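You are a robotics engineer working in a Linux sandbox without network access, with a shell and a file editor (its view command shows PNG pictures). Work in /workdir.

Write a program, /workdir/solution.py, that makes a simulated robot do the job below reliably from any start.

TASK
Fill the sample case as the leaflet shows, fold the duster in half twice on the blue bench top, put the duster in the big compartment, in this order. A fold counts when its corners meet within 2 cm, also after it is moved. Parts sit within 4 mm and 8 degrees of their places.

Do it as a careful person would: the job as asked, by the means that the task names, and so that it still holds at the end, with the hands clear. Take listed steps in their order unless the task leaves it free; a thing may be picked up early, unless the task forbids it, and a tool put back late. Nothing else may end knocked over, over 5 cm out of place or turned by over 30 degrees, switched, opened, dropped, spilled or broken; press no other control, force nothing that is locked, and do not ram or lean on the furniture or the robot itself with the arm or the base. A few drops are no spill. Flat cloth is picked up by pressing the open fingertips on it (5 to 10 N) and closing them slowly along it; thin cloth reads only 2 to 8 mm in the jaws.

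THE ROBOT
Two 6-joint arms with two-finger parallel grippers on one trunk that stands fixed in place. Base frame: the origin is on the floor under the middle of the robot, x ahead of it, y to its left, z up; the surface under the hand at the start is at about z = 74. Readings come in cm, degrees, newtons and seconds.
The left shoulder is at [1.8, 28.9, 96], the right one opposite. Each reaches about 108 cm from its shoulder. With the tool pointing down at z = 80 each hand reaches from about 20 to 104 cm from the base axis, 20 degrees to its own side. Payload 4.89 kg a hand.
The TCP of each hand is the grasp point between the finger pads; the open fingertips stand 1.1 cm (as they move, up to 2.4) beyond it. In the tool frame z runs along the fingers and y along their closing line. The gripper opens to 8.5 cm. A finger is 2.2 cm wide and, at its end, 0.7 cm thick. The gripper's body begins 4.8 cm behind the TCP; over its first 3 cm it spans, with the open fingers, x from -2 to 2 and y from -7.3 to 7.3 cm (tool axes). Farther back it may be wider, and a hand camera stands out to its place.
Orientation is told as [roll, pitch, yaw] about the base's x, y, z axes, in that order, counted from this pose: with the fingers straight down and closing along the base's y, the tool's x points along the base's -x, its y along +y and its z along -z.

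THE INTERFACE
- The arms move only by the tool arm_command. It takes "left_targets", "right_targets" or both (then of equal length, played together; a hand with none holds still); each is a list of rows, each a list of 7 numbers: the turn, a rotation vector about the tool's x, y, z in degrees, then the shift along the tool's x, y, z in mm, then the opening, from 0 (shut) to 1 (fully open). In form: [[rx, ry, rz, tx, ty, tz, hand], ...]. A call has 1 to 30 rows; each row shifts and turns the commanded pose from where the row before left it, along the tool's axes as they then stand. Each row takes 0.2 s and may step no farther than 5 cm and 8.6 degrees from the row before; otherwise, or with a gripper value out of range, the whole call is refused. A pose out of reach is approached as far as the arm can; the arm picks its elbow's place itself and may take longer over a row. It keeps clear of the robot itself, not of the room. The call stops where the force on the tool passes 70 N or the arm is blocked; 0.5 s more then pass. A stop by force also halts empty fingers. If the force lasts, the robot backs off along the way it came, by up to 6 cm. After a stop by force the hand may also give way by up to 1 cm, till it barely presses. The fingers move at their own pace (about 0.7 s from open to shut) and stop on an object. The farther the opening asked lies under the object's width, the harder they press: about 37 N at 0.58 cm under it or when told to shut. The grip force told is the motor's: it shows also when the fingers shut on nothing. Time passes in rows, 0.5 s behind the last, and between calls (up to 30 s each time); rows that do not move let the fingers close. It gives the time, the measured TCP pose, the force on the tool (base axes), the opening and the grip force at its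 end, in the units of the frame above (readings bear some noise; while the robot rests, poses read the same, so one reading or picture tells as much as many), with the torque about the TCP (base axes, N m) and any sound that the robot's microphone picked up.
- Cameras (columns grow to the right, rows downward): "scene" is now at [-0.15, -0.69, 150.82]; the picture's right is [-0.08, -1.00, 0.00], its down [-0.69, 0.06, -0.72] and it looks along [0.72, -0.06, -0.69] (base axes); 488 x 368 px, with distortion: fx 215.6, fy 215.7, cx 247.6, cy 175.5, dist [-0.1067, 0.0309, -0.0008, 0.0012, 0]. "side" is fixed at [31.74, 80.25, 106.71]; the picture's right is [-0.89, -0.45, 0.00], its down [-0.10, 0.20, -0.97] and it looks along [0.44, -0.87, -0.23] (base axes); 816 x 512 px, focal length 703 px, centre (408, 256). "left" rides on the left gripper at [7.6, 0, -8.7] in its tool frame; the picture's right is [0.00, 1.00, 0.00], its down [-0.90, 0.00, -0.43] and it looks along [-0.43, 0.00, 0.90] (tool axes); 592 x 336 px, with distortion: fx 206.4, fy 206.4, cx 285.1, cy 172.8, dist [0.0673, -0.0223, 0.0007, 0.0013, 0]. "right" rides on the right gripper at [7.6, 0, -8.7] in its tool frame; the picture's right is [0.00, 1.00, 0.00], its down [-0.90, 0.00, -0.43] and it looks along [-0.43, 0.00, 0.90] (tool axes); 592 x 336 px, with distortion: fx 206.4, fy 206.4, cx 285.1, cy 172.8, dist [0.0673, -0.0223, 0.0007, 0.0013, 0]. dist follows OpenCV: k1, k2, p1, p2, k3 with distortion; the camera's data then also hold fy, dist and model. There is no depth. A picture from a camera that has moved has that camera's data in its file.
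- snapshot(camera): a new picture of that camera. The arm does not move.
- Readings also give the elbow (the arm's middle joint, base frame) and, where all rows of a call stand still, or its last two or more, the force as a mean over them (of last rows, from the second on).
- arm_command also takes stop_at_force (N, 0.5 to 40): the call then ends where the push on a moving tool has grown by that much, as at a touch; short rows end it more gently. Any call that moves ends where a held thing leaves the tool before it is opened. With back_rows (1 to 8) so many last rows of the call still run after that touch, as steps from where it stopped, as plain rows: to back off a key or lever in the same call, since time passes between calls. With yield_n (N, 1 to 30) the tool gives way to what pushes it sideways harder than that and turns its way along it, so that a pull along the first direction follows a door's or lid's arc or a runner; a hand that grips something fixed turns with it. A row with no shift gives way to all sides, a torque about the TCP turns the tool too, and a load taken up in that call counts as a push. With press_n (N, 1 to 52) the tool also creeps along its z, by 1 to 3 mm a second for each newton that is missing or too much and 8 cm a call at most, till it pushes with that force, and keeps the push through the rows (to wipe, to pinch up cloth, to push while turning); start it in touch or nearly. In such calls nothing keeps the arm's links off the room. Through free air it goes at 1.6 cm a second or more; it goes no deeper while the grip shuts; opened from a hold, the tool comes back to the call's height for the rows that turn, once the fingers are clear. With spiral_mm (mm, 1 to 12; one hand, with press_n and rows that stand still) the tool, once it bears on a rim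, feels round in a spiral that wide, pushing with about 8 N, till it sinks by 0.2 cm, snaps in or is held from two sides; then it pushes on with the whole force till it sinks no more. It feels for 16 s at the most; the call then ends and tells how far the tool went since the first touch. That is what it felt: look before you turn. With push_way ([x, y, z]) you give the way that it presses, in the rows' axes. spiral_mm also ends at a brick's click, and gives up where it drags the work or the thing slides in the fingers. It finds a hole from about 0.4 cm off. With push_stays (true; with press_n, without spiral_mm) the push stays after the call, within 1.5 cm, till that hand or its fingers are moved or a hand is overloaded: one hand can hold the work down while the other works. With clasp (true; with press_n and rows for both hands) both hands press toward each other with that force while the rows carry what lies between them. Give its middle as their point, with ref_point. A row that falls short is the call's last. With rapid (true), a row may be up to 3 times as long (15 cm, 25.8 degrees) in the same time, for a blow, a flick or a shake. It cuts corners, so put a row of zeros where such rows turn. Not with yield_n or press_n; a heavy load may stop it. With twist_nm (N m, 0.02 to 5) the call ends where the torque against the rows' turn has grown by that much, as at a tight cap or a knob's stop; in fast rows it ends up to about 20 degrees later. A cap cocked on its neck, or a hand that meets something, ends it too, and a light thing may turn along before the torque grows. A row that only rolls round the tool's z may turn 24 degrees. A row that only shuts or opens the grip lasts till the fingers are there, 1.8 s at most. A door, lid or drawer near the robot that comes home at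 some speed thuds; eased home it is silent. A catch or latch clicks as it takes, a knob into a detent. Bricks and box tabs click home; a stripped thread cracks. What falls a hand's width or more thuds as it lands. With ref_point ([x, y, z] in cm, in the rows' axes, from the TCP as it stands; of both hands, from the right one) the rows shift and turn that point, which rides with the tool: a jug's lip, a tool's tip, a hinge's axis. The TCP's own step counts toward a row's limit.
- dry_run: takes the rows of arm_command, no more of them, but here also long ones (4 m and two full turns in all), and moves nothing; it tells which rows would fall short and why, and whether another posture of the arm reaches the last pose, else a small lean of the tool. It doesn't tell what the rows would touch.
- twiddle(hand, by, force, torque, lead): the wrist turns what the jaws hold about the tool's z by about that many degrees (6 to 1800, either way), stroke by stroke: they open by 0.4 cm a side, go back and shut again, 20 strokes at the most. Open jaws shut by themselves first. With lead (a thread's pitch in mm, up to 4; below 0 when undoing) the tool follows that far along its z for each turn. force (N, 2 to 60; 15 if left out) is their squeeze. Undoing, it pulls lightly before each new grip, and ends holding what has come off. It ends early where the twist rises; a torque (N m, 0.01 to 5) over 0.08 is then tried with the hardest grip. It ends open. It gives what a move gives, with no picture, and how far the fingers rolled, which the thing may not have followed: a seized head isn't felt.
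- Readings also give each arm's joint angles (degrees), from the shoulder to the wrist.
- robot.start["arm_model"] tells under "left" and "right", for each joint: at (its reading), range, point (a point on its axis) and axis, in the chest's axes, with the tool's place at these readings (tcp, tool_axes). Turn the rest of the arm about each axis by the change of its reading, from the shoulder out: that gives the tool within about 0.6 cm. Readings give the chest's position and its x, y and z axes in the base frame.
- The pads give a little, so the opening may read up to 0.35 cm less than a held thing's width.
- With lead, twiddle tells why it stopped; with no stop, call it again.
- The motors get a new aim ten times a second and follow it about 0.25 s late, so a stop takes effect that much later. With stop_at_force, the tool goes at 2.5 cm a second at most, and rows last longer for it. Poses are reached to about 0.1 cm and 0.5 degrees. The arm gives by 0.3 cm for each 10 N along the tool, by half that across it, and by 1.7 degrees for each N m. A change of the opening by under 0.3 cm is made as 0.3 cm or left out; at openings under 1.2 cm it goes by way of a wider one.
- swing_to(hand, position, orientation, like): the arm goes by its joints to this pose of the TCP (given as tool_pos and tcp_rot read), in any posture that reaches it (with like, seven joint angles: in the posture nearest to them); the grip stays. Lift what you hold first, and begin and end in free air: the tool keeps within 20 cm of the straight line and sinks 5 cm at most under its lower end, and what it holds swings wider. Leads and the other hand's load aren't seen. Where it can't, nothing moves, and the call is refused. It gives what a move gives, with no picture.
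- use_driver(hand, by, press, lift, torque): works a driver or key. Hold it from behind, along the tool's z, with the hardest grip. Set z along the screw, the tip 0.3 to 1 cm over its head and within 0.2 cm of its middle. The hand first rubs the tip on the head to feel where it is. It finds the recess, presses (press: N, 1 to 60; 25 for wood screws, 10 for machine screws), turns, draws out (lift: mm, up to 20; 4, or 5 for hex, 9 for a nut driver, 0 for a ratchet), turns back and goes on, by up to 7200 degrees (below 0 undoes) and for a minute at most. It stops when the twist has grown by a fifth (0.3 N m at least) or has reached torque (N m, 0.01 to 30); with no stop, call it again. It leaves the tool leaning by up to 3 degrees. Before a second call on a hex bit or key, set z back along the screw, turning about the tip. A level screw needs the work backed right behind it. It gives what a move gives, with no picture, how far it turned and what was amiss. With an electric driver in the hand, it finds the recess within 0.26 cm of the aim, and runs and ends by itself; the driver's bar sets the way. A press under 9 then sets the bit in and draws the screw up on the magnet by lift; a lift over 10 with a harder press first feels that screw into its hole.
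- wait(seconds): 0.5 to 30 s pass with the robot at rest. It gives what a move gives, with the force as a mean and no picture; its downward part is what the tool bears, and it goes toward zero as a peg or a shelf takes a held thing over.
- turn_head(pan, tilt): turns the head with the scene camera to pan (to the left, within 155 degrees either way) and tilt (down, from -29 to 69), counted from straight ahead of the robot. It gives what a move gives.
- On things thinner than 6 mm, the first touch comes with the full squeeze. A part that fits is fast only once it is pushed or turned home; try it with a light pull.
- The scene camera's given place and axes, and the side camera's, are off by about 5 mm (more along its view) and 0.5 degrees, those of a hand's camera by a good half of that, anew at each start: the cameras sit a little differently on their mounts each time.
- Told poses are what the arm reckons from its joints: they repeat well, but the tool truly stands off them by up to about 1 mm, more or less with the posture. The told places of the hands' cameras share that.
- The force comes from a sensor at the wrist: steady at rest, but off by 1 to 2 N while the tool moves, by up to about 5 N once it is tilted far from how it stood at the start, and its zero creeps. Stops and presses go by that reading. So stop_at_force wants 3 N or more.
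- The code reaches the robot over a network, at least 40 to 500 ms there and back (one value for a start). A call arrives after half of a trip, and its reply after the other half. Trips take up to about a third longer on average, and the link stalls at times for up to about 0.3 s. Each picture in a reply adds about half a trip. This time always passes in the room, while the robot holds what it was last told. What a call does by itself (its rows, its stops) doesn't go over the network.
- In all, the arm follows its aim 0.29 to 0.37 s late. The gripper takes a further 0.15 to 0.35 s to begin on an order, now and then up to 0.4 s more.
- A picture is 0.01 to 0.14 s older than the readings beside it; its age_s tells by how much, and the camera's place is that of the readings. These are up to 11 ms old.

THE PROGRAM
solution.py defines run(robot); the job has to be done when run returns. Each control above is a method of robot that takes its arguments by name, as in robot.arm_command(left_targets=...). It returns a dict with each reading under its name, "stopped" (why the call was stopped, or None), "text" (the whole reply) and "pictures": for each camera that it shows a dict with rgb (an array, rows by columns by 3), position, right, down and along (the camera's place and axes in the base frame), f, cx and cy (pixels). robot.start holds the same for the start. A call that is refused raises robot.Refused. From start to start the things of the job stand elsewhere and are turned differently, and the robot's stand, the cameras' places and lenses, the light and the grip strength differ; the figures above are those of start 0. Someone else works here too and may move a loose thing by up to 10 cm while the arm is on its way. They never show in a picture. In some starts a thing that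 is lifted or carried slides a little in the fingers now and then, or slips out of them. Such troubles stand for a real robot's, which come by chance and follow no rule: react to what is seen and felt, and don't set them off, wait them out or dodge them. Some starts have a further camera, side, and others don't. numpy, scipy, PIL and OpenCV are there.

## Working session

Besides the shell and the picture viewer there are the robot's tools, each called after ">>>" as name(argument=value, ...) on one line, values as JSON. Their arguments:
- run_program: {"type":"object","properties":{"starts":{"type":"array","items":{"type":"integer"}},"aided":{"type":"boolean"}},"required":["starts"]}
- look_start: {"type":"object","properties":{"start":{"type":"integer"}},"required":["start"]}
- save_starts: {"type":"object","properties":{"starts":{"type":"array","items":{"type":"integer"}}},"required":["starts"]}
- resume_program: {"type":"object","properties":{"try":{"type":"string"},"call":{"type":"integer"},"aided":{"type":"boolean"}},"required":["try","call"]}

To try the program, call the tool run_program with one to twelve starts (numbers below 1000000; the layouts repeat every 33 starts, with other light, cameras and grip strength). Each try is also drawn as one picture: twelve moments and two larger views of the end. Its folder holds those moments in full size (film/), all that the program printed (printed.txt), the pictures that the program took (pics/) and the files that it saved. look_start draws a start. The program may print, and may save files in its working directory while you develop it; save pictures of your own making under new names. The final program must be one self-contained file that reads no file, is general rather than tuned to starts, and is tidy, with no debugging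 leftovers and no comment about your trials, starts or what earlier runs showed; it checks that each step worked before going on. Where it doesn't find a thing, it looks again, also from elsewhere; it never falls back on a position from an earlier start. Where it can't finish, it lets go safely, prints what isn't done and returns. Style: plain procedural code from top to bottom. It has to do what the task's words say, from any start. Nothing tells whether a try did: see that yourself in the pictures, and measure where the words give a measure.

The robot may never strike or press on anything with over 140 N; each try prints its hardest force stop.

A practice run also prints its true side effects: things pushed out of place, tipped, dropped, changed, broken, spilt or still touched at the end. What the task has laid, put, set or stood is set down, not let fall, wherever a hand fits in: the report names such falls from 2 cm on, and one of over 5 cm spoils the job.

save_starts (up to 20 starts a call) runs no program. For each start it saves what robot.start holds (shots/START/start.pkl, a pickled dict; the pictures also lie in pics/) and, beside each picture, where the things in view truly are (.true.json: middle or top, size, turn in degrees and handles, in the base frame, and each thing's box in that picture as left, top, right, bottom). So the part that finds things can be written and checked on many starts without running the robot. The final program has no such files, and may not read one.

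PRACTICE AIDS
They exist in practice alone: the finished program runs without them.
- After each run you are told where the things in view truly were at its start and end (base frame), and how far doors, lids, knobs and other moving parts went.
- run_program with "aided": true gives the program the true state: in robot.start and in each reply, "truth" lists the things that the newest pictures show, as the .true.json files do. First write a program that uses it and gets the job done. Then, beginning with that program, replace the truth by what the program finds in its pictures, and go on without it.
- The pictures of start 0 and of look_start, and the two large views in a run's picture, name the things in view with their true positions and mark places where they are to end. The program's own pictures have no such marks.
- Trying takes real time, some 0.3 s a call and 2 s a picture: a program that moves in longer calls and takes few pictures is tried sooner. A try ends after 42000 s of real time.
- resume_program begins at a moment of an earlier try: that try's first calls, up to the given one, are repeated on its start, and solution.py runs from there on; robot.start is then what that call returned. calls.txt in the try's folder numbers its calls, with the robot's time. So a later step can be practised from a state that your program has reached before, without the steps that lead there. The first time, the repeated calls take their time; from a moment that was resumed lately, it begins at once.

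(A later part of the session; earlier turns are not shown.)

```bash
cd /workdir && ls -la . dev runs | head -120 && wc -l dev/*.py
```

```text
.:
total 140
drwxr-xr-x  9 agent agent  4096 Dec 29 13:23 .
drwxr-xr-x 22 root  root   4096 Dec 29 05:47 ..
drwxr-xr-x  2 agent agent  4096 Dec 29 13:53 __pycache__
-rwxr-xr-x  1 agent agent   213 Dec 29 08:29 b.sh
-rw-r--r--  1 agent agent   752 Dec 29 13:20 cv.py
-rw-r--r--  1 agent agent  1294 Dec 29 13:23 cz.py
drwxr-xr-x  2 agent agent  4096 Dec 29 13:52 dev
-rw-r--r--  1 agent agent   721 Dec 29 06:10 mont.py
drwxr-xr-x  2 agent agent  4096 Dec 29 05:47 pics
-rw-r--r--  1 agent agent  1349 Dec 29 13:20 raw.py
drwxr-xr-x 70 agent agent  4096 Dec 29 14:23 runs
drwxr-xr-x 35 agent agent  4096 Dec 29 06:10 shots
-rw-r--r--  1 agent agent 70510 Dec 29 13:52 solution.py
drwxr-xr-x  3 agent agent  4096 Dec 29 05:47 start0
-rw-r--r--  1 agent agent   885 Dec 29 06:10 summ.py
-rw-r--r--  1 agent agent   941 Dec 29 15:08 tl.py
drwxr-xr-x  2 agent agent  4096 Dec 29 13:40 tmp
-rw-r--r--  1 agent agent  1065 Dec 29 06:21 vw.py

dev:
total 252
drwxr-xr-x 2 agent agent  4096 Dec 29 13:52 .
drwxr-xr-x 9 agent agent  4096 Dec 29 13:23 ..
-rw-r--r-- 1 agent agent  3936 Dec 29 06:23 base0.py
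-rw-r--r-- 1 agent agent  1984 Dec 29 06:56 cl0.py
-rw-r--r-- 1 agent agent 18812 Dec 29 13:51 cloth.py
-rw-r--r-- 1 agent agent 15249 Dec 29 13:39 cloth_v1.py
-rw-r--r-- 1 agent agent  5066 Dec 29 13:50 clsee.py
-rw-r--r-- 1 agent agent  4123 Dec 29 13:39 clsee_v1.py
-rw-r--r-- 1 agent agent  1828 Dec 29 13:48 const.py
-rw-r--r-- 1 agent agent  8770 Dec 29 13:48 core.py
-rw-r--r-- 1 agent agent  8466 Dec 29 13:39 core_v1.py
-rw-r--r-- 1 agent agent  1858 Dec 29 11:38 dbg.py
-rw-r--r-- 1 agent agent   618 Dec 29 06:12 e1.py
-rw-r--r-- 1 agent agent  1173 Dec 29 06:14 e2.py
-rw-r--r-- 1 agent agent  1454 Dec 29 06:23 e3.py
-rw-r--r-- 1 agent agent  3033 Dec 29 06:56 e4.py
-rw-r--r-- 1 agent agent  1405 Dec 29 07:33 e5.py
-rw-r--r-- 1 agent agent  4579 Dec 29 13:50 fake.py
-rw-r--r-- 1 agent agent   406 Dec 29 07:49 lay.py
-rw-r--r-- 1 agent agent   177 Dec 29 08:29 m1.py
-rw-r--r-- 1 agent agent  2057 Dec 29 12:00 m2.py
-rw-r--r-- 1 agent agent  1807 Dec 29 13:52 m3.py
-rw-r--r-- 1 agent agent  2970 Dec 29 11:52 off.py
-rw-r--r-- 1 agent agent  5216 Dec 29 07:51 p1.py
-rw-r--r-- 1 agent agent 17114 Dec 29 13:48 parts.py
-rw-r--r-- 1 agent agent 15255 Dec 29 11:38 see.py
-rw-r--r-- 1 agent agent   836 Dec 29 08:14 t1.py
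-rw-r--r-- 1 agent agent   546 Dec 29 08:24 t10.py
-rw-r--r-- 1 agent agent   932 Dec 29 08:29 t11.py
-rw-r--r-- 1 agent agent  2040 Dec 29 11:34 t12.py
-rw-r--r-- 1 agent agent  1616 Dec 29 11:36 t13.py
-rw-r--r-- 1 agent agent   847 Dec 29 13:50 t14.py
-rw-r--r-- 1 agent agent  1354 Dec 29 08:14 t2.py
-rw-r--r-- 1 agent agent   954 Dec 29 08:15 t3.py
-rw-r--r-- 1 agent agent   720 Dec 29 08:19 t4.py
-rw-r--r-- 1 agent agent   533 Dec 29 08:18 t5.py
-rw-r--r-- 1 agent agent  1681 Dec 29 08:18 t6.py
-rw-r--r-- 1 agent agent   512 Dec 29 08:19 t7.py
-rw-r--r-- 1 agent agent  2812 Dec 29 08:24 t8.py
-rw-r--r-- 1 agent agent   931 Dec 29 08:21 t9.py
-rw-r--r-- 1 agent agent   463 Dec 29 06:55 t_kin.py

runs:
total 308
drwxr-xr-x 70 agent agent  4096 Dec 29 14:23 .
drwxr-xr-x  9 agent agent  4096 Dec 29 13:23 ..
drwxr-xr-x  4 agent agent  4096 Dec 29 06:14 003_start0
drwxr-xr-x  4 agent agent  4096 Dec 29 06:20 004_start0
drwxr-xr-x  4 agent agent  4096 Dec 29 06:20 004_start1
drwxr-xr-x  4 agent agent  4096 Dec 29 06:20 004_start3
drwxr-xr-x  4 agent agent  4096 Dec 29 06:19 004_start4
drwxr-xr-x  4 agent agent  4096 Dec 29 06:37 005_start1
drwxr-xr-x  4 agent agent  4096 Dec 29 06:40 005_start12
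drwxr-xr-x  4 agent agent  4096 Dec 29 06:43 005_start13
drwxr-xr-x  4 agent agent  4096 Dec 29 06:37 005_start4
drwxr-xr-x  4 agent agent  4096 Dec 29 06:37 005_start5
drwxr-xr-x  4 agent agent  4096 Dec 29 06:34 005_start9
drwxr-xr-x  4 agent agent  4096 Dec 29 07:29 006_start16
drwxr-xr-x  4 agent agent  4096 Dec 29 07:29 006_start18
drwxr-xr-x  4 agent agent  4096 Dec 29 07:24 006_start20
drwxr-xr-x  4 agent agent  4096 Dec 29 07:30 006_start7
drwxr-xr-x  4 agent agent  4096 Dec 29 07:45 007_start12
drwxr-xr-x  4 agent agent  4096 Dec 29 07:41 007_start18
drwxr-xr-x  4 agent agent  4096 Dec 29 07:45 007_start20
drwxr-xr-x  4 agent agent  4096 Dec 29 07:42 007_start21
drwxr-xr-x  4 agent agent  4096 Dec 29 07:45 007_start3
drwxr-xr-x  4 agent agent  4096 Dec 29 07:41 007_start4
drwxr-xr-x  4 agent agent  4096 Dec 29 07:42 007_start5
drwxr-xr-x  4 agent agent  4096 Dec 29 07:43 007_start7
drwxr-xr-x  4 agent agent  4096 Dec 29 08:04 008_start0
drwxr-xr-x  4 agent agent  4096 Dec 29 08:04 008_start1
drwxr-xr-x  4 agent agent  4096 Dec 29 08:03 008_start16
drwxr-xr-x  4 agent agent  4096 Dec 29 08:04 008_start17
drwxr-xr-x  4 agent agent  4096 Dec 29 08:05 008_start2
drwxr-xr-x  4 agent agent  4096 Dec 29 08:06 008_start20
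drwxr-xr-x  4 agent agent  4096 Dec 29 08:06 008_start22
drwxr-xr-x  4 agent agent  4096 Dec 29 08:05 008_start4
drwxr-xr-x  4 agent agent  4096 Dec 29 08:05 008_start5
drwxr-xr-x  4 agent agent  4096 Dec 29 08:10 008_start6
drwxr-xr-x  4 agent agent  4096 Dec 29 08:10 008_start7
drwxr-xr-x  4 agent agent  4096 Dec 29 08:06 008_start8
drwxr-xr-x  4 agent agent 20480 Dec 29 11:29 009_start15
drwxr-xr-x  4 agent agent  4096 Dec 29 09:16 009_start17
drwxr-xr-x  4 agent agent  4096 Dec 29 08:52 009_start22
drwxr-xr-x  4 agent agent  4096 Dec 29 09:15 009_start24
drwxr-xr-x  4 agent agent  4096 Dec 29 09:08 009_start25
drwxr-xr-x  4 agent agent 12288 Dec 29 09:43 009_start26
drwxr-xr-x  4 agent agent  4096 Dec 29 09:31 009_start3
drwxr-xr-x  4 agent agent  4096 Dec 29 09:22 009_start7
drwxr-xr-x  4 agent agent  4096 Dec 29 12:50 010_start10
drwxr-xr-x  4 agent agent  4096 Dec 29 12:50 010_start16
drwxr-xr-x  4 agent agent  4096 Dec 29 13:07 010_start17
drwxr-xr-x  4 agent agent  4096 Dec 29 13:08 010_start18
drwxr-xr-x  4 agent agent  4096 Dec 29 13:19 010_start2
drwxr-xr-x  4 agent agent  4096 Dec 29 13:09 010_start20
drwxr-xr-x  4 agent agent  4096 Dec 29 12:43 010_start25
drwxr-xr-x  4 agent agent  4096 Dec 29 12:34 010_start4
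   112 dev/base0.py
    45 dev/cl0.py
   374 dev/cloth.py
   309 dev/cloth_v1.py
    91 dev/clsee.py
    74 dev/clsee_v1.py
    41 dev/const.py
   222 dev/core.py
   218 dev/core_v1.py
    31 dev/dbg.py
    16 dev/e1.py
    24 dev/e2.py
    39 dev/e3.py
    59 dev/e4.py
    27 dev/e5.py
    69 dev/fake.py
    12 dev/lay.py
     7 dev/m1.py
    49 dev/m2.py
    50 dev/m3.py
    48 dev/off.py
    97 dev/p1.py
   382 dev/parts.py
   321 dev/see.py
    16 dev/t1.py
    10 dev/t10.py
    15 dev/t11.py
    37 dev/t12.py
    30 dev/t13.py
    11 dev/t14.py
    22 dev/t2.py
    16 dev/t3.py
    14 dev/t4.py
     9 dev/t5.py
    25 dev/t6.py
    10 dev/t7.py
    34 dev/t8.py
    15 dev/t9.py
     8 dev/t_kin.py
  2989 total
```

```bash
cd /workdir && cat dev/const.py dev/core.py
```

```text
import cv2
import numpy as np
from scipy.spatial.transform import Rotation

# Lengths are in cm and angles in degrees, all in the base frame.
HANDS = ('left', 'right')
SIDE = {'left': 1.0, 'right': -1.0}
OTHER = {'left': 'right', 'right': 'left'}
DOWN = np.diag([-1.0, 1.0, -1.0])
JAWS = 8.5
CAMERA = np.array([7.6, 0.0, -8.7])

# The heights of the bench top, of the pockets' floor and of the foam.
BENCH, FLOOR, FOAM = 74.0, 74.5, 75.3
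# The heights of a held part's underside on its way and over its pocket.
CARRY, HOVER = 78.5, 77.4
# The parts in the leaflet's order: their width, length and height, and the middle of their pockets in the case's frame.
STICKS = ('red', 'orange', 'yellow', 'green', 'blue', 'purple', 'pink', 'white')
PARTS = STICKS + ('battery pack', 'remote')
SIZE = {**{name: (1.2, 8.0, 1.5) for name in STICKS}, 'battery pack': (3.0, 5.0, 2.2), 'remote': (3.4, 8.0, 1.7)}
PLACE = {**{name: (3.272 * (k - 3.5), 10.4) for k, name in enumerate(STICKS)},
         'battery pack': (9.93, -10.35), 'remote': (9.93, -1.12), 'duster': (-4.0, -6.0)}
PLAY = 0.15
DOME = 0.25
ON_ITS_SIDE = 1.32
DIP = 9.0
# Half sizes of the case, of its big compartment and of the battery's label.
CASE = np.array([14.5, 16.5])
COMPARTMENT = np.array([9.78, 9.8])
LABEL = np.array([1.75, 1.15])
# The duster's side, the spacing of its outline's points, how much of it a pinch gathers, and how far it overhangs to be taken.
DUSTER = 30.0
STRIDE = 0.2
BITE = 3.6
OVERHANG = 3.5
# Each thing's colour in full light, in a picture that is balanced on the bench top.
COLOUR = {'red': (262, 69, 62), 'orange': (290, 170, 66), 'yellow': (284, 264, 82), 'green': (74, 220, 110),
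          'blue': (69, 152, 275), 'purple': (183, 102, 252), 'pink': (292, 194, 254), 'white': (283, 285, 287),
          'bench': (100, 147, 200)}

state = {}


# ---------------------------------------------------------------- geometry

def unit(v):
    v = np.asarray(v, float)
    return v / max(np.linalg.norm(v), 1e-9)


def heading(degrees):
    return np.array([np.cos(np.radians(degrees)), np.sin(np.radians(degrees))])


def bearing(v):
    return float(np.degrees(np.arctan2(v[1], v[0])))


def across(v):
    return np.array([-v[1], v[0]])


def wrap(angle, period=360.0):
    return (angle + period / 2) % period - period / 2


def pose(xy, z, yaw=0.0, lean=(0.0, 0.0)):
    """A tool pose: x, y, z, yaw, and the degrees by which the fingers lean toward +x and +y."""
    return np.array([xy[0], xy[1], z, yaw, lean[0], lean[1]], float)


def axes(q):
    lean = Rotation.from_rotvec([q[5], -q[4], 0.0], degrees=True)
    return (lean * Rotation.from_euler('z', q[3], degrees=True)).as_matrix() @ DOWN


def pose_of(position, R):
    lean = unit(R[:2, 2]) * np.degrees(np.arccos(np.clip(-R[2, 2], -1, 1)))
    upright = axes(pose((0, 0), 0, 0, lean)) @ DOWN
    return pose(position, position[2], bearing(-(upright.T @ R)[:, 0]), lean)


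def shoulder(hand):
    return np.array([6.0, 42.0 * SIDE[hand], 96.0])


def posture(hand, q):
    """The arm's span from shoulder to wrist, the bearing of its plane, and its last three joint angles."""
    R = axes(q)
    wrist = q[:3] - 24.2 * R[:, 2] - shoulder(hand)
    offset = -13.4 * SIDE[hand]
    plane = bearing(wrist) - np.degrees(np.arcsin(np.clip(offset / np.hypot(*wrist[:2]), -1, 1)))
    normal = np.append(across(heading(plane)), 0.0)
    link = unit(np.cross(R[:, 2], normal))
    reach = wrist - 10.0 * link - offset * normal
    span = np.linalg.norm(reach)
    forearm = np.arccos(reach[2] / span) + np.arccos(np.clip((span ** 2 + 39.2 ** 2 - 42.5 ** 2) / (78.4 * span), -1, 1))
    pitch = np.degrees(forearm + np.arctan2(link[2], link[:2] @ heading(plane)))
    bend = np.degrees(np.arccos(np.clip(R[:, 2] @ normal, -1, 1)))
    roll = np.degrees(np.arctan2(R[:, 1] @ link, -R[:, 0] @ link))
    return span, plane, pitch, bend, roll


def reachable(hand, q, most=80.6):
    span, _, pitch, bend, roll = posture(hand, q)
    return 20.0 < span < most and 0.0 < pitch < 268.0 and 20.0 < bend < 160.0 and abs(roll) < 160.0


def unwound(hand, q):
    """The same pose with its yaw counted so that the wrist gets there without meeting its stop."""
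    q = q.copy()
    _, plane, _, _, roll = posture(hand, q)
    q[3] = plane - roll + wrap(q[3] - plane + roll)
    return q


# ---------------------------------------------------------------- moving

def call(name, **arguments):
    reply = getattr(state['robot'], name)(**arguments)
    state['now'] = {**state['now'], **reply}
    return reply


def where(hand):
    R = Rotation.from_euler('xyz', state['now'][hand + '_tcp_rot'], degrees=True).as_matrix() @ DOWN
    return unwound(hand, pose_of(state['now'][hand + '_tool_pos'], R))


def gap(hand):
    return state['now'][hand + '_finger_gap']


def row(a, b, opening):
    Ra = axes(a)
    turn = Rotation.from_matrix(Ra.T @ axes(b)).as_rotvec(degrees=True)
    return [float(v) for v in (*turn, *(Ra.T @ (b[:3] - a[:3]) * 10), np.clip(opening / JAWS, 0, 1))]


def move(paths, opening=None, step=4.8, **options):
    """Takes each hand of paths through its list of poses, the hands in step. Returns why it stopped, if it did."""
    if opening is not None:
        state['opening'].update({hand: opening for hand in paths})
    last = {hand: where(hand) for hand in paths}
    rows = {hand: [] for hand in paths}
    for goals in zip(*paths.values()):
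        goals = {hand: unwound(hand, q) for hand, q in zip(paths, goals)}
        count = 1
        for hand, q in goals.items():
            way = np.linspace(last[hand], q, 5)
            turn = 4 * max(np.linalg.norm(row(a, b, 0)[:3]) for a, b in zip(way, way[1:]))
            count = max(count, int(np.ceil(max(np.linalg.norm(q[:3] - last[hand][:3]) / step, turn / 8.1))))
        for hand, q in goals.items():
            way = np.linspace(last[hand], q, count + 1)
            rows[hand] += [row(a, b, state['opening'][hand]) for a, b in zip(way, way[1:])]
        last = goals
    for first in range(0, len(next(iter(rows.values()))), 30):
        reply = call('arm_command', **{hand + '_targets': rows[hand][first:first + 30] for hand in rows}, **options)
        if reply['stopped']:
            return reply['stopped']
    return None


def go(hand, *path, **options):
    return move({hand: path}, **options)


def jaws(hands, *openings, **options):
    """Works the fingers through these openings while the hands stay."""
    for hand in hands:
        state['opening'][hand] = openings[-1]
    rows = [[0.0] * 6 + [float(np.clip(o / JAWS, 0, 1))] for o in openings]
    return call('arm_command', **{hand + '_targets': rows for hand in hands}, **options)['stopped']


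def shifted(q, dx=0.0, dy=0.0, dz=0.0):
    return q + [dx, dy, dz, 0, 0, 0]


def drawn_back(q, distance):
    return shifted(q, *(-distance * axes(q)[:, 2]))


def at_height(q, z):
    return pose(q, z, q[3], q[4:])


def leaning(hand, xy, z, yaw, least=0.0):
    """The pose at this place that leans outward just as far as the arm's reach asks."""
    outward = unit(np.asarray(xy[:2]) - shoulder(hand)[:2])
    for lean in np.arange(least, 56.0, 2.5):
        q = pose(xy, z, yaw, outward * lean)
        if reachable(hand, q):
            break
    return q


def finger_length(opening):
    """How far the fingertips stand beyond the TCP."""
    return np.sqrt(5.715 ** 2 - (opening / 2 - 0.6) ** 2) - 3.285


def tips_at(xy, z, yaw, opening, pitch=0.0, roll=0.0):
    """The pose with the fingertips' middle over xy and their lowest corner at z."""
    q = pose(xy, z, yaw, heading(yaw) * pitch + heading(yaw + 90) * roll)
    R = axes(q)
    q[:3] -= finger_length(opening) * R[:, 2]
    q[2] += 1.1 * abs(R[2, 0]) + (opening / 2 + 0.7) * abs(R[2, 1])
    return q


def viewing(hand, target, yaw, distance, aside=0.0, least=0):
    """A pose from which the hand's camera sees the target clear of the fingers, or None."""
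    for pitch in range(least, 46, 5):
        q = pose(target, target[2], yaw, heading(yaw) * pitch)
        q[:3] -= axes(q) @ (CAMERA + distance * unit([-0.18, 0, 1]) + [0, aside, 0])
        if reachable(hand, q) and q[2] > 82 and (q[:3] + axes(q) @ CAMERA)[0] < 100:
            return q
    return None


def travel(hand, *path, **options):
    """Takes an empty hand along a path, first up and clear of the things on the bench."""
    q = where(hand)
    return go(hand, *([at_height(q, 85)] if q[2] < 84 else []), *path, **options)


def park(hand):
    rest = pose((52, 57 * SIDE[hand]), 100)
    if np.linalg.norm(where(hand)[:3] - rest[:3]) > 1:
        travel(hand, at_height(where(hand), max(where(hand)[2], 90)), rest)


# ---------------------------------------------------------------- seeing

def project(picture, points):
    """Pixels of points in a picture; far outside it for points that the camera does not face."""
    rel = np.asarray(points, float) - picture['position']
    depth = rel @ picture['along']
    x, y = (rel @ picture[k] / np.maximum(depth, 1e-3) for k in ('right', 'down'))
    r2 = x * x + y * y
    k1, k2, p1, p2, k3 = picture.get('dist', (0, 0, 0, 0, 0))
    radial = 1 + r2 * (k1 + r2 * (k2 + r2 * k3))
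    u = (x * radial + 2 * p1 * x * y + p2 * (r2 + 2 * x * x)) * picture['f'] + picture['cx']
    v = (y * radial + 2 * p2 * x * y + p1 * (r2 + 2 * y * y)) * picture.get('fy', picture['f']) + picture['cy']
    return np.where(((depth > 0.5) & (r2 < 3.2))[..., None], np.stack([u, v], -1), -1e4)


def unproject(picture, pixels, z):
    """Where the rays through these pixels meet the level z."""
    K = np.array([[picture['f'], 0, picture['cx']], [0, picture.get('fy', picture['f']), picture['cy']], [0, 0, 1.0]])
    flat = cv2.undistortPointsIter(np.asarray(pixels, float).reshape(-1, 1, 2), K,
                                   np.asarray(picture.get('dist', np.zeros(5)), float), None, None,
                                   (cv2.TERM_CRITERIA_COUNT, 20, 0)).reshape(-1, 2)
    rays = flat[:, :1] * picture['right'] + flat[:, 1:] * picture['down'] + picture['along']
    return (picture['position'] + rays * ((z - picture['position'][2]) / np.minimum(rays[:, 2:], -1e-3)))[:, :2]


def plan_view(picture, image, origin, size, cell, z):
    """An image from this picture's camera, redrawn on the level z: x runs down the rows, y along the columns."""
    x, y = np.meshgrid(*(origin[k] + cell * np.arange(int(size[k] / cell)) for k in (0, 1)), indexing='ij')
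    uv = project(picture, np.stack([x, y, np.full_like(x, z)], -1)).astype(np.float32)
    return cv2.remap(image, uv[..., 0], uv[..., 1], cv2.INTER_LINEAR, borderValue=0)
```

```bash
cd /workdir && cat dev/cloth.py
```

```text
# ---------------------------------------------------------------- holding the duster
# The duster is worked beside the case. It is taken by its faces where it overhangs the bench's front edge.
# A swing is the angle by which the fingers point down, a slant that by which they point toward the other hand.
# A grip is the fingertips' x and y in a frame that rides with the cloth, the slant, and the camera's side (1 is outward).

def lane(hand, out):
    """The y that lies this far out from the case on this hand's side."""
    return SIDE[hand] * ((placed(state['case'], rectangle(CASE))[:, 1] * SIDE[hand]).max() + out)


def behind_edge(back, y):
    return np.array([state['front'] + back, y, 0.0])


def measure_bench():
    """Picks the side of the case that both hands reach better, and finds the bench's front edge there."""
    outer = 'left' if lane('left', 0) < -lane('right', 4) else 'right'
    park(OTHER[outer])
    travel(outer, viewing(outer, np.array([62, lane(outer, 15), BENCH]), 0, 36))
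    state.update(outer=outer, front=bench_front(look(outer)))


def cloth_view(hand, xy, distance, pitch=0, aside=0):
    """The duster's outline as the hand's camera sees it, looking at this place from its own side. None if it sees none."""
    views = [viewing(hand, raised(xy[:2], BENCH), 0, distance, -SIDE[hand] * (aside + more), pitch) for more in (0, 8, 16, 24)]
    q = min((q for q in views if q is not None), key=lambda q: max(q[4], 5), default=None)
    if q is None:
        return None
    travel(hand, q, opening=JAWS)
    outline = cloth_outline(look(hand))
    rep('look', hand)
    return outline


def edge_view(hand, y, aside=0):
    return cloth_view(hand, behind_edge(0, y), 32, 20, aside)


def fingertips(hand):
    q = where(hand)
    return q[:3] + finger_length(gap(hand)) * axes(q)[:, 2]


def holds(hands):
    return all(gap(hand) > 0.04 for hand in hands)


def clamp(hand, tip, swing, slant, camera, turn=0.0, opening=0.0):
    """The pose for holding cloth by its faces with the lower fingertip here, as near these angles as the arm reaches."""
    level = axes(pose((0, 0), 0, -90 * SIDE[hand] * camera, (90, 0)))
    changes = [(change, more) for change in range(-36, 25, 3) for more in range(0, 46, 5)]
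    for change, more in sorted(changes, key=lambda option: abs(option[0]) + 3 * option[1]) + [(0, 0)]:
        swung = Rotation.from_euler('zyz', [-SIDE[hand] * (slant + more), swing + change, turn], degrees=True).as_matrix()
        q = pose_of(tip + swung @ (-finger_length(opening), 0, opening / 2), swung @ level)
        if reachable(hand, q, 80.0):
            break
    return q


def gather(sides, first, last, **options):
    """Takes the jaws slowly from one opening to the other, while the finger on the given side of each tool's y stays."""
    openings = [first, *np.linspace(first, last, 9), last]
    lagging = np.array([first, first, *openings[:-1]])
    steps = list(zip(-5 * np.diff(lagging), -10 * np.diff(finger_length(lagging)), np.array(openings) / JAWS))
    state['opening'].update({hand: last for hand in sides})
    call('arm_command', **{hand + '_targets': [[0, 0, 0, 0, float(side * y), float(z), float(opening)] for y, z, opening in steps]
                           for hand, side in sides.items()}, **options)


def lower_fingers(hands):
    return {hand: -np.sign(axes(where(hand))[2, 1]) for hand in hands}


def pinch(hand, outline):
    """Presses the open fingers down at the cloth's rim, away from its corners, and shuts them along it."""
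    tips = [corner['tip'] for corner in cloth_corners(outline)]
    rims = cv2.convexHull(np.float32(outline), returnPoints=False).ravel()
    rims = [k for k in {*rims, *range(0, len(outline), 15)} if outline[k, 0] > state['front'] + 3
            and (abs(within(state['case'], outline[k])) > CASE + 3).any()]
    for k in sorted(rims, key=lambda k: -min([5.0] + [np.linalg.norm(outline[k] - tip) for tip in tips]) - np.random.rand()):
        inward = across(unit(outline[(k + 8) % len(outline)] - outline[k - 8]))
        if cv2.pointPolygonTest(np.float32(outline), tuple(np.float32(outline[k] - 3 * inward)), True) > -2.5:
            continue
        for pitch in (0, 10, -10, 20, -20):
            q = tips_at(outline[k] + inward * BITE / 2, BENCH, wrap(bearing(inward) - 90, 180), BITE, pitch)
            if workable(hand, q) and workable(hand, shifted(q, *(inward * BITE / 2))):
                travel(hand, shifted(q, dz=9), shifted(q, dz=0.6), opening=BITE)
                gather({hand: np.sign(axes(q)[:2, 1] @ inward)}, BITE, 0.0, press_n=7, push_way=[float(-v) for v in axes(q)[2]])
                go(hand, shifted(where(hand), dz=8), step=3.0)
                rep('pinched', hand)
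                return gap(hand) > 0.16
    return False


def slide(hand, start, goal, opening, least=0):
    """Presses the fingertips lightly on the cloth and slides it from one frame to the other."""
    outward = heading(bearing(start[:2] - shoulder(hand)[:2]) - start[2])
    change = np.array([*(goal - start)[:2], 0, goal[2] - start[2], 0, 0])
    for lean in range(least, 41, 5):
        q = shifted(tips_at(start, BENCH, start[2], opening, *(lean * outward)), dz=1.0)
        if all(reachable(hand, p, 80.0) for p in (q, q + change, shifted(q, dz=4))):
            break
    travel(hand, shifted(q, dz=4), q, opening=opening)
    shares = np.linspace(0, 1, int(max(np.linalg.norm(change[:2]) / 1.2, abs(change[3]) / 4)) + 2)
    go(hand, *(shifted(q + share * change, dx=np.sin(np.pi * share) * abs(change[3]) / 25) for share in shares),
       press_n=4, push_way=[float(-v) for v in axes(q)[2]])
    rep('slid', hand)
    go(hand, shifted(where(hand), dz=4))


def take_edge(grasps):
    """Scoops up what overhangs the bench and shuts the jaws on it. Each hand's grasp is its y, slant and camera's side."""
    paths = {hand: [clamp(hand, np.array([state['front'] - 0.3 - abs(np.sin(np.radians(slant))) + x, y, BENCH + z]), 30, slant, camera, 0, 6.5)
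                    for x, z in ((-7, 6), (-7, -2), (-0.3, -3.6), (0, 0.2))] for hand, (y, slant, camera) in grasps.items()}
    if move({hand: path[:2] for hand, path in paths.items()}, 6.5) or move({hand: path[2:] for hand, path in paths.items()}, step=1.5):
        return False
    rep('scooped', *grasps)
    gather(lower_fingers(grasps), 6.5, 0.0)
    rep('taken', *grasps)
    return holds(grasps)


def held_pose(hand, grip, frame, height, swing):
    x, y, slant, camera = grip
    tip = raised(placed(frame, (x * heading(swing)[0], y)), BENCH + height - x * heading(swing)[1])
    return clamp(hand, tip, swing, slant, camera, frame[2])


def bring(grips, *steps, step=3.5, **options):
    """Takes the held cloth through these steps, each a frame, a height and a swing. Returns whether it is still held."""
    stopped = move({hand: [held_pose(hand, grip, *given) for given in steps] for hand, grip in grips.items()}, step=step, **options)
    rep('brought', *grips)
    return not stopped and holds(grips)


def hang(grips, y, length):
    """Lifts the held cloth till it hangs free in front of the bench."""
    tips = {hand: fingertips(hand) for hand in grips}
    if len(grips) == 1:
        y = next(iter(tips.values()))[1]
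    move({hand: [shifted(where(hand), dz=3)] for hand in grips})
    back = np.mean([tip[0] for tip in tips.values()]) - state['front']
    return bring(grips, (behind_edge(back / 2 - 3, y), length * 0.6, 70), (behind_edge(-6, y), length + 2, 90), step=4.5)


def drape(grips, y, length, overhang, most=19):
    """Draws the hanging cloth back over the bench's edge till only this much of it overhangs."""
    way = length - overhang + 2.5
    for back in np.arange(min(way - 5, most), 9, -1):
        poses = {hand: held_pose(hand, grip, behind_edge(back, y), way - back, 90) for hand, grip in grips.items()}
        if all(reachable(hand, q) and axes(q)[0, 2] < 0.5 for hand, q in poses.items()):
            break
    return bring(grips, (behind_edge(-7, y), min(length - 10, 18), 90)) and bring(grips, (behind_edge(back, y), way - back, 90), step=3.0)


def release(hands):
    """Lowers the hands near to the bench and lets the cloth go."""
    if max(fingertips(hand)[2] for hand in hands) > BENCH + 7:
        move({hand: [shifted(where(hand), dz=BENCH + 5 - fingertips(hand)[2])] for hand in hands}, step=3.0)
    jaws(hands, 4.5)
    move({hand: [drawn_back(where(hand), 6)] for hand in hands})
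    rep('released', *hands)


def put_down():
    """Lays whatever the hands hold on the bench beside the case, and clears the hands."""
    hands = [hand for hand in HANDS if state['opening'][hand] == 0 and holds([hand])]
    for hand in HANDS:
        if hand not in hands:
            if where(hand)[2] < 82 and where(hand)[0] < state['front'] + 2:
                go(hand, shifted(where(hand), dx=-6), opening=4.5)
            park(hand)
            state['opening'][hand] = JAWS
    if hands:
        y = np.mean([fingertips(hand)[1] for hand in hands])
        half = np.ptp([fingertips(hand)[1] for hand in hands]) / 2
        grips = {hand: (0, SIDE[hand] * half, 20, -np.sign(SIDE[hand] * where(hand)[3])) for hand in hands}
        y = lane('left' if y > state['case'][1] else 'right', 19 if half else 14)
        bring(grips, (behind_edge(2, y), 28 if half else 38, 90), (behind_edge(14, y), 24, 90), (behind_edge(17, y), 6, 90))
        release(hands)
        for hand in hands:
            park(hand)


# ---------------------------------------------------------------- spreading the duster

def find_duster():
    """The duster's outline, and the hand on whose side of the case it lies. None if it is not to be seen."""
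    for hand, back, out in [(hand, back, out) for back, out in ((20, 16), (30, 0), (8, 35)) for hand in (state['side'], OTHER[state['side']])]:
        park(OTHER[hand])
        outline = cloth_view(hand, behind_edge(back, lane(hand, out)), 46)
        if outline is not None:
            state['side'] = 'left' if outline[:, 1].mean() > state['case'][1] else 'right'
            return outline
    return None


def take_tail(hand, y, along=0.0, most=30.0):
    """Slides the cloth's nearest corner out over the bench's edge and takes it, or its side this far along from it.

    Returns how deep it lies in the jaws, or None, as also if the corner would have to be slid by more than the most.
    """
    shared = state['opening'][OTHER[hand]] == 0
    for _ in range(4):
        outline = edge_view(hand, y, 18 if shared else 0)
        tail = tail_of(outline)
        if tail is None:
            return None
        point = outline[(tail['index'] - int(SIDE[hand] * along / STRIDE)) % len(outline)] if along else tail['tip']
        short = point[0] - state['front'] + OVERHANG
        inward = np.clip(wrap(tail['inward']), -35, 35)
        log('   tail', tail['tip'], 'angle', round(tail['angle']), 'inward', round(wrap(tail['inward'])), tail['runs'], 'point', point, 'short', short)
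        if -1.2 < short < 0.6:
            depth = OVERHANG - short - 0.5
            slant = (10 if hand == state['outer'] else 28) if shared else np.clip(-SIDE[hand] * inward, -20, 25)
            grasp = (point[1], slant, -1) if along else (point[1] + depth * np.tan(np.radians(inward)), slant, 1)
            return depth if take_edge({hand: grasp}) else None
        if short > most:
            return None
        if shared and short < 0:
            go(OTHER[hand], shifted(where(OTHER[hand]), dz=-short), step=2.0)
            continue
        run = state['front'] + 3 + max(short, 0) - tail['tip'][0]
        spot = np.array([*(tail['tip'] + (run, run * np.tan(np.radians(inward)))), 0.0])
        slide(hand, spot, spot - (short, 0, 0), 2.0, 30 if shared else 0)
        y = tail['tip'][1]
    return None


def take_corner(outline):
    """Hangs the duster from anywhere and takes the corner that hung lowest. Returns how deep it lies in the jaws, or None."""
    hand = state['side']
    park(OTHER[hand])
    if not pinch(hand, outline):
        return None
    grips, y = {hand: (0, 0, 0, -np.sign(SIDE[hand] * where(hand)[3]))}, lane(hand, 16)
    if not (hang(grips, y, 38) and drape(grips, y, 38, 4, 93 - state['front'])):
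        return None
    release([hand])
    return take_tail(hand, y)


def pull_taut(grips, y, height, more):
    """Moves the hands apart till the cloth between them pulls. Returns the grips with it just slack."""
    wider = {hand: (0, grip[1] + SIDE[hand] * more / 2, *grip[2:]) for hand, grip in grips.items()}
    bring(wider, (behind_edge(-6, y), height, 90), step=0.16, stop_at_force=3)
    half = (fingertips('left')[1] - fingertips('right')[1]) / 2 - 0.25
    log('   taut', 2 * half + 0.5, 'from', 2 * abs(grips['left'][1]))
    return {hand: (0, SIDE[hand] * half, *grip[2:]) for hand, grip in grips.items()}


def spread(depth):
    """From a hold on one corner, gets hold of a corner next to it, and lays the duster out by the two."""
    holder, taker = state['side'], OTHER[state['side']]
    outer = state['side'] = state['outer']
    grips, y, length = {holder: (0, 0, 0 if holder == outer else 35, 1)}, lane(outer, 15), DUSTER * np.sqrt(2) - depth
    if not (hang({holder: (0, 0, 0, 1)}, y, length) and drape(grips, y, length, 7.5)) or take_tail(taker, y, 6.5, 6.0) is None:
        return False

    grips, y = {hand: (0, SIDE[hand] * 14.5, 40, 1) for hand in HANDS}, lane(outer, 19)
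    if not hang(grips, y, 26):
        return False
    if VARIANT['taut']: grips = pull_taut(grips, y, 28, 4.6)
    if not drape(grips, y, 25, OVERHANG + 1):
        return False
    release([taker])
    other_depth = take_tail(taker, y, most=5.0)
    if other_depth is None:
        return False

    inset = (depth + other_depth) / np.sqrt(8)
    grips = {hand: (0, SIDE[hand] * (DUSTER / 2 - inset - (1.2 if VARIANT['taut'] else 0.3)), 40, -1 if hand == holder else 1) for hand in HANDS}
    if not hang(grips, y, DUSTER - inset):
        return False
    if VARIANT['taut']: grips = pull_taut(grips, y, DUSTER - inset + 2, 4.6)
    if not drape(grips, y, DUSTER - inset, OVERHANG):
        return False
    release(HANDS)
    return True


# ---------------------------------------------------------------- folding and stowing the duster

def offer_edge(width, y, depth):
    """Slides the cloth, pressing this deep in it, till an edge of this width overhangs the bench evenly. Returns that edge."""
    hand = state['outer']
    park(OTHER[hand])
    for _ in range(4):
        edge = near_edge(edge_view(hand, y), width)
        log('   edge', *(edge or [None]))
        if edge is None:
            return None
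        frame, length = edge
        goal = behind_edge(-OVERHANG, y)
        overhangs = state['front'] - placed(frame, [(0, length / 2), (0, -length / 2)])[:, 0]
        if (abs(overhangs - OVERHANG - 0.2) < 0.9).all() and -1.5 < SIDE[hand] * (frame[1] - y) < 5:
            return edge
        inside = max(depth, state['front'] + 2.5 - frame[0])
        slide(hand, np.array([*placed(frame, (inside, 0)), frame[2]]), goal + (inside, 0, 0), 8.0)
    return None


def page_turn(spine, reach, places):
    """Steps for a held edge that turns over about a fold line, for these distances from it and these swings."""
    return [(np.array([*placed(spine, (x, 0)), spine[2]]), 0.9 + 0.3 * (reach - abs(x)) + 0.7 * np.sqrt(reach ** 2 - x ** 2), swing)
            for x, swing in places]


def fold(width, y):
    """Hangs the cloth by its near edge, lays the other half on the bench and brings the held edge over onto it."""
    edge = offer_edge(width, y, 7.0 if width > 20 else DUSTER / 2)
    if edge is None:
        return False
    frame, length = edge
    if not take_edge({hand: (placed(frame, (3, SIDE[hand] * (length / 2 - 2.6)))[1], 20, 1) for hand in HANDS}):
        return False
    tips = {hand: within(frame, fingertips(hand)[:2]) for hand in HANDS}
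    inset = np.mean([tip[0] for tip in tips.values()])
    grips = {hand: (x - inset, aside - 0.1 * SIDE[hand], 20 + SIDE[hand] * frame[2], 1) for hand, (x, aside) in tips.items()}
    reach = DUSTER / 2 - inset
    log('   grips', inset, *grips.values())
    for _ in range(2):
        if not (hang(grips, y, DUSTER - inset) and bring(grips, (behind_edge(-7, y), 17, 90))
                and bring(grips, (behind_edge(19, y), reach - 0.5, 90), step=3.0)
                and bring(grips, *page_turn(behind_edge(17, y), reach, ((-3, 80), (-6, 72))), step=2.0)):
            return False
        below = [nearest_corner(cloth_outline(look(hand)), placed(behind_edge(2, y), (0, SIDE[hand] * length / 2)), 5) for hand in HANDS]
        rep('below')
        log('   below', *[c and (np.round(c['tip'], 1).tolist(), round(c['angle']), round(squareness(c), 2)) for c in below])
        if all(corner is not None and abs(corner['angle'] - 90) < 22 for corner in below) and abs(edge_between(*below)[1] - length) < 2:
            frame = edge_between(*below)[0]
            spine = np.array([*placed(frame, (DUSTER / 2, 0)), frame[2]])
            steps = page_turn(spine, reach, ((3 - reach, 55), (0.8 - reach, 45), (-reach, 42)))
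            if not bring(grips, *steps[:2], (steps[2][0], 1.0 if width > 20 else 1.3, 42), step=1.2):
                return False
            let_lie(HANDS)
            return True
    return False


def let_lie(hands):
    """Opens the jaws a little and draws the lower finger out from under the cloth."""
    gather(lower_fingers(hands), 0.0, 2.4)
    rep('opened', *hands)
    move({hand: [shifted(drawn_back(where(hand), 2), dx=0), drawn_back(where(hand), 6)] for hand in hands}, step=1.0)
    rep('released', *hands)


def stow(y):
    """Takes the folded duster by its near edge and lays it in the big compartment."""
    edge = offer_edge(DUSTER / 2, y, DUSTER / 4)
    if edge is None:
        return False
    frame = edge[0]
    middle = placed(state['case'], PLACE['duster'])
    hand = min(HANDS, key=lambda hand: np.linalg.norm(middle - shoulder(hand)[:2]))
    park(OTHER[hand])
    if not take_edge({hand: (placed(frame, (3, 0))[1], -SIDE[hand] * frame[2], 1)}):
        return False
    reach = DUSTER / 2 - within(frame, fingertips(hand)[:2])[0]
    turn = wrap(state['case'][2] + 10 * SIDE[hand], 90) - 10 * SIDE[hand]
    grips, far = {hand: (0, 0, 0, 1)}, np.array([*(middle + heading(turn) * DUSTER / 4), turn])

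    def over(x, height, swing):
        return np.array([*placed(far, (x, 0)), turn]), height, swing

    if not (bring(grips, (behind_edge(0, frame[1]), 8, 45), (behind_edge(4, frame[1]), reach + 6, 70), over(-4, reach + 6, 70))
            and bring(grips, over(-4, reach + 1, 70), over(-0.7 * reach, 0.7 * reach + 1, 55), over(0.8 - reach, 4.5, 50),
                      over(-reach, 2.0, 50), step=1.5)):
        return False
    let_lie([hand])
    return True
```

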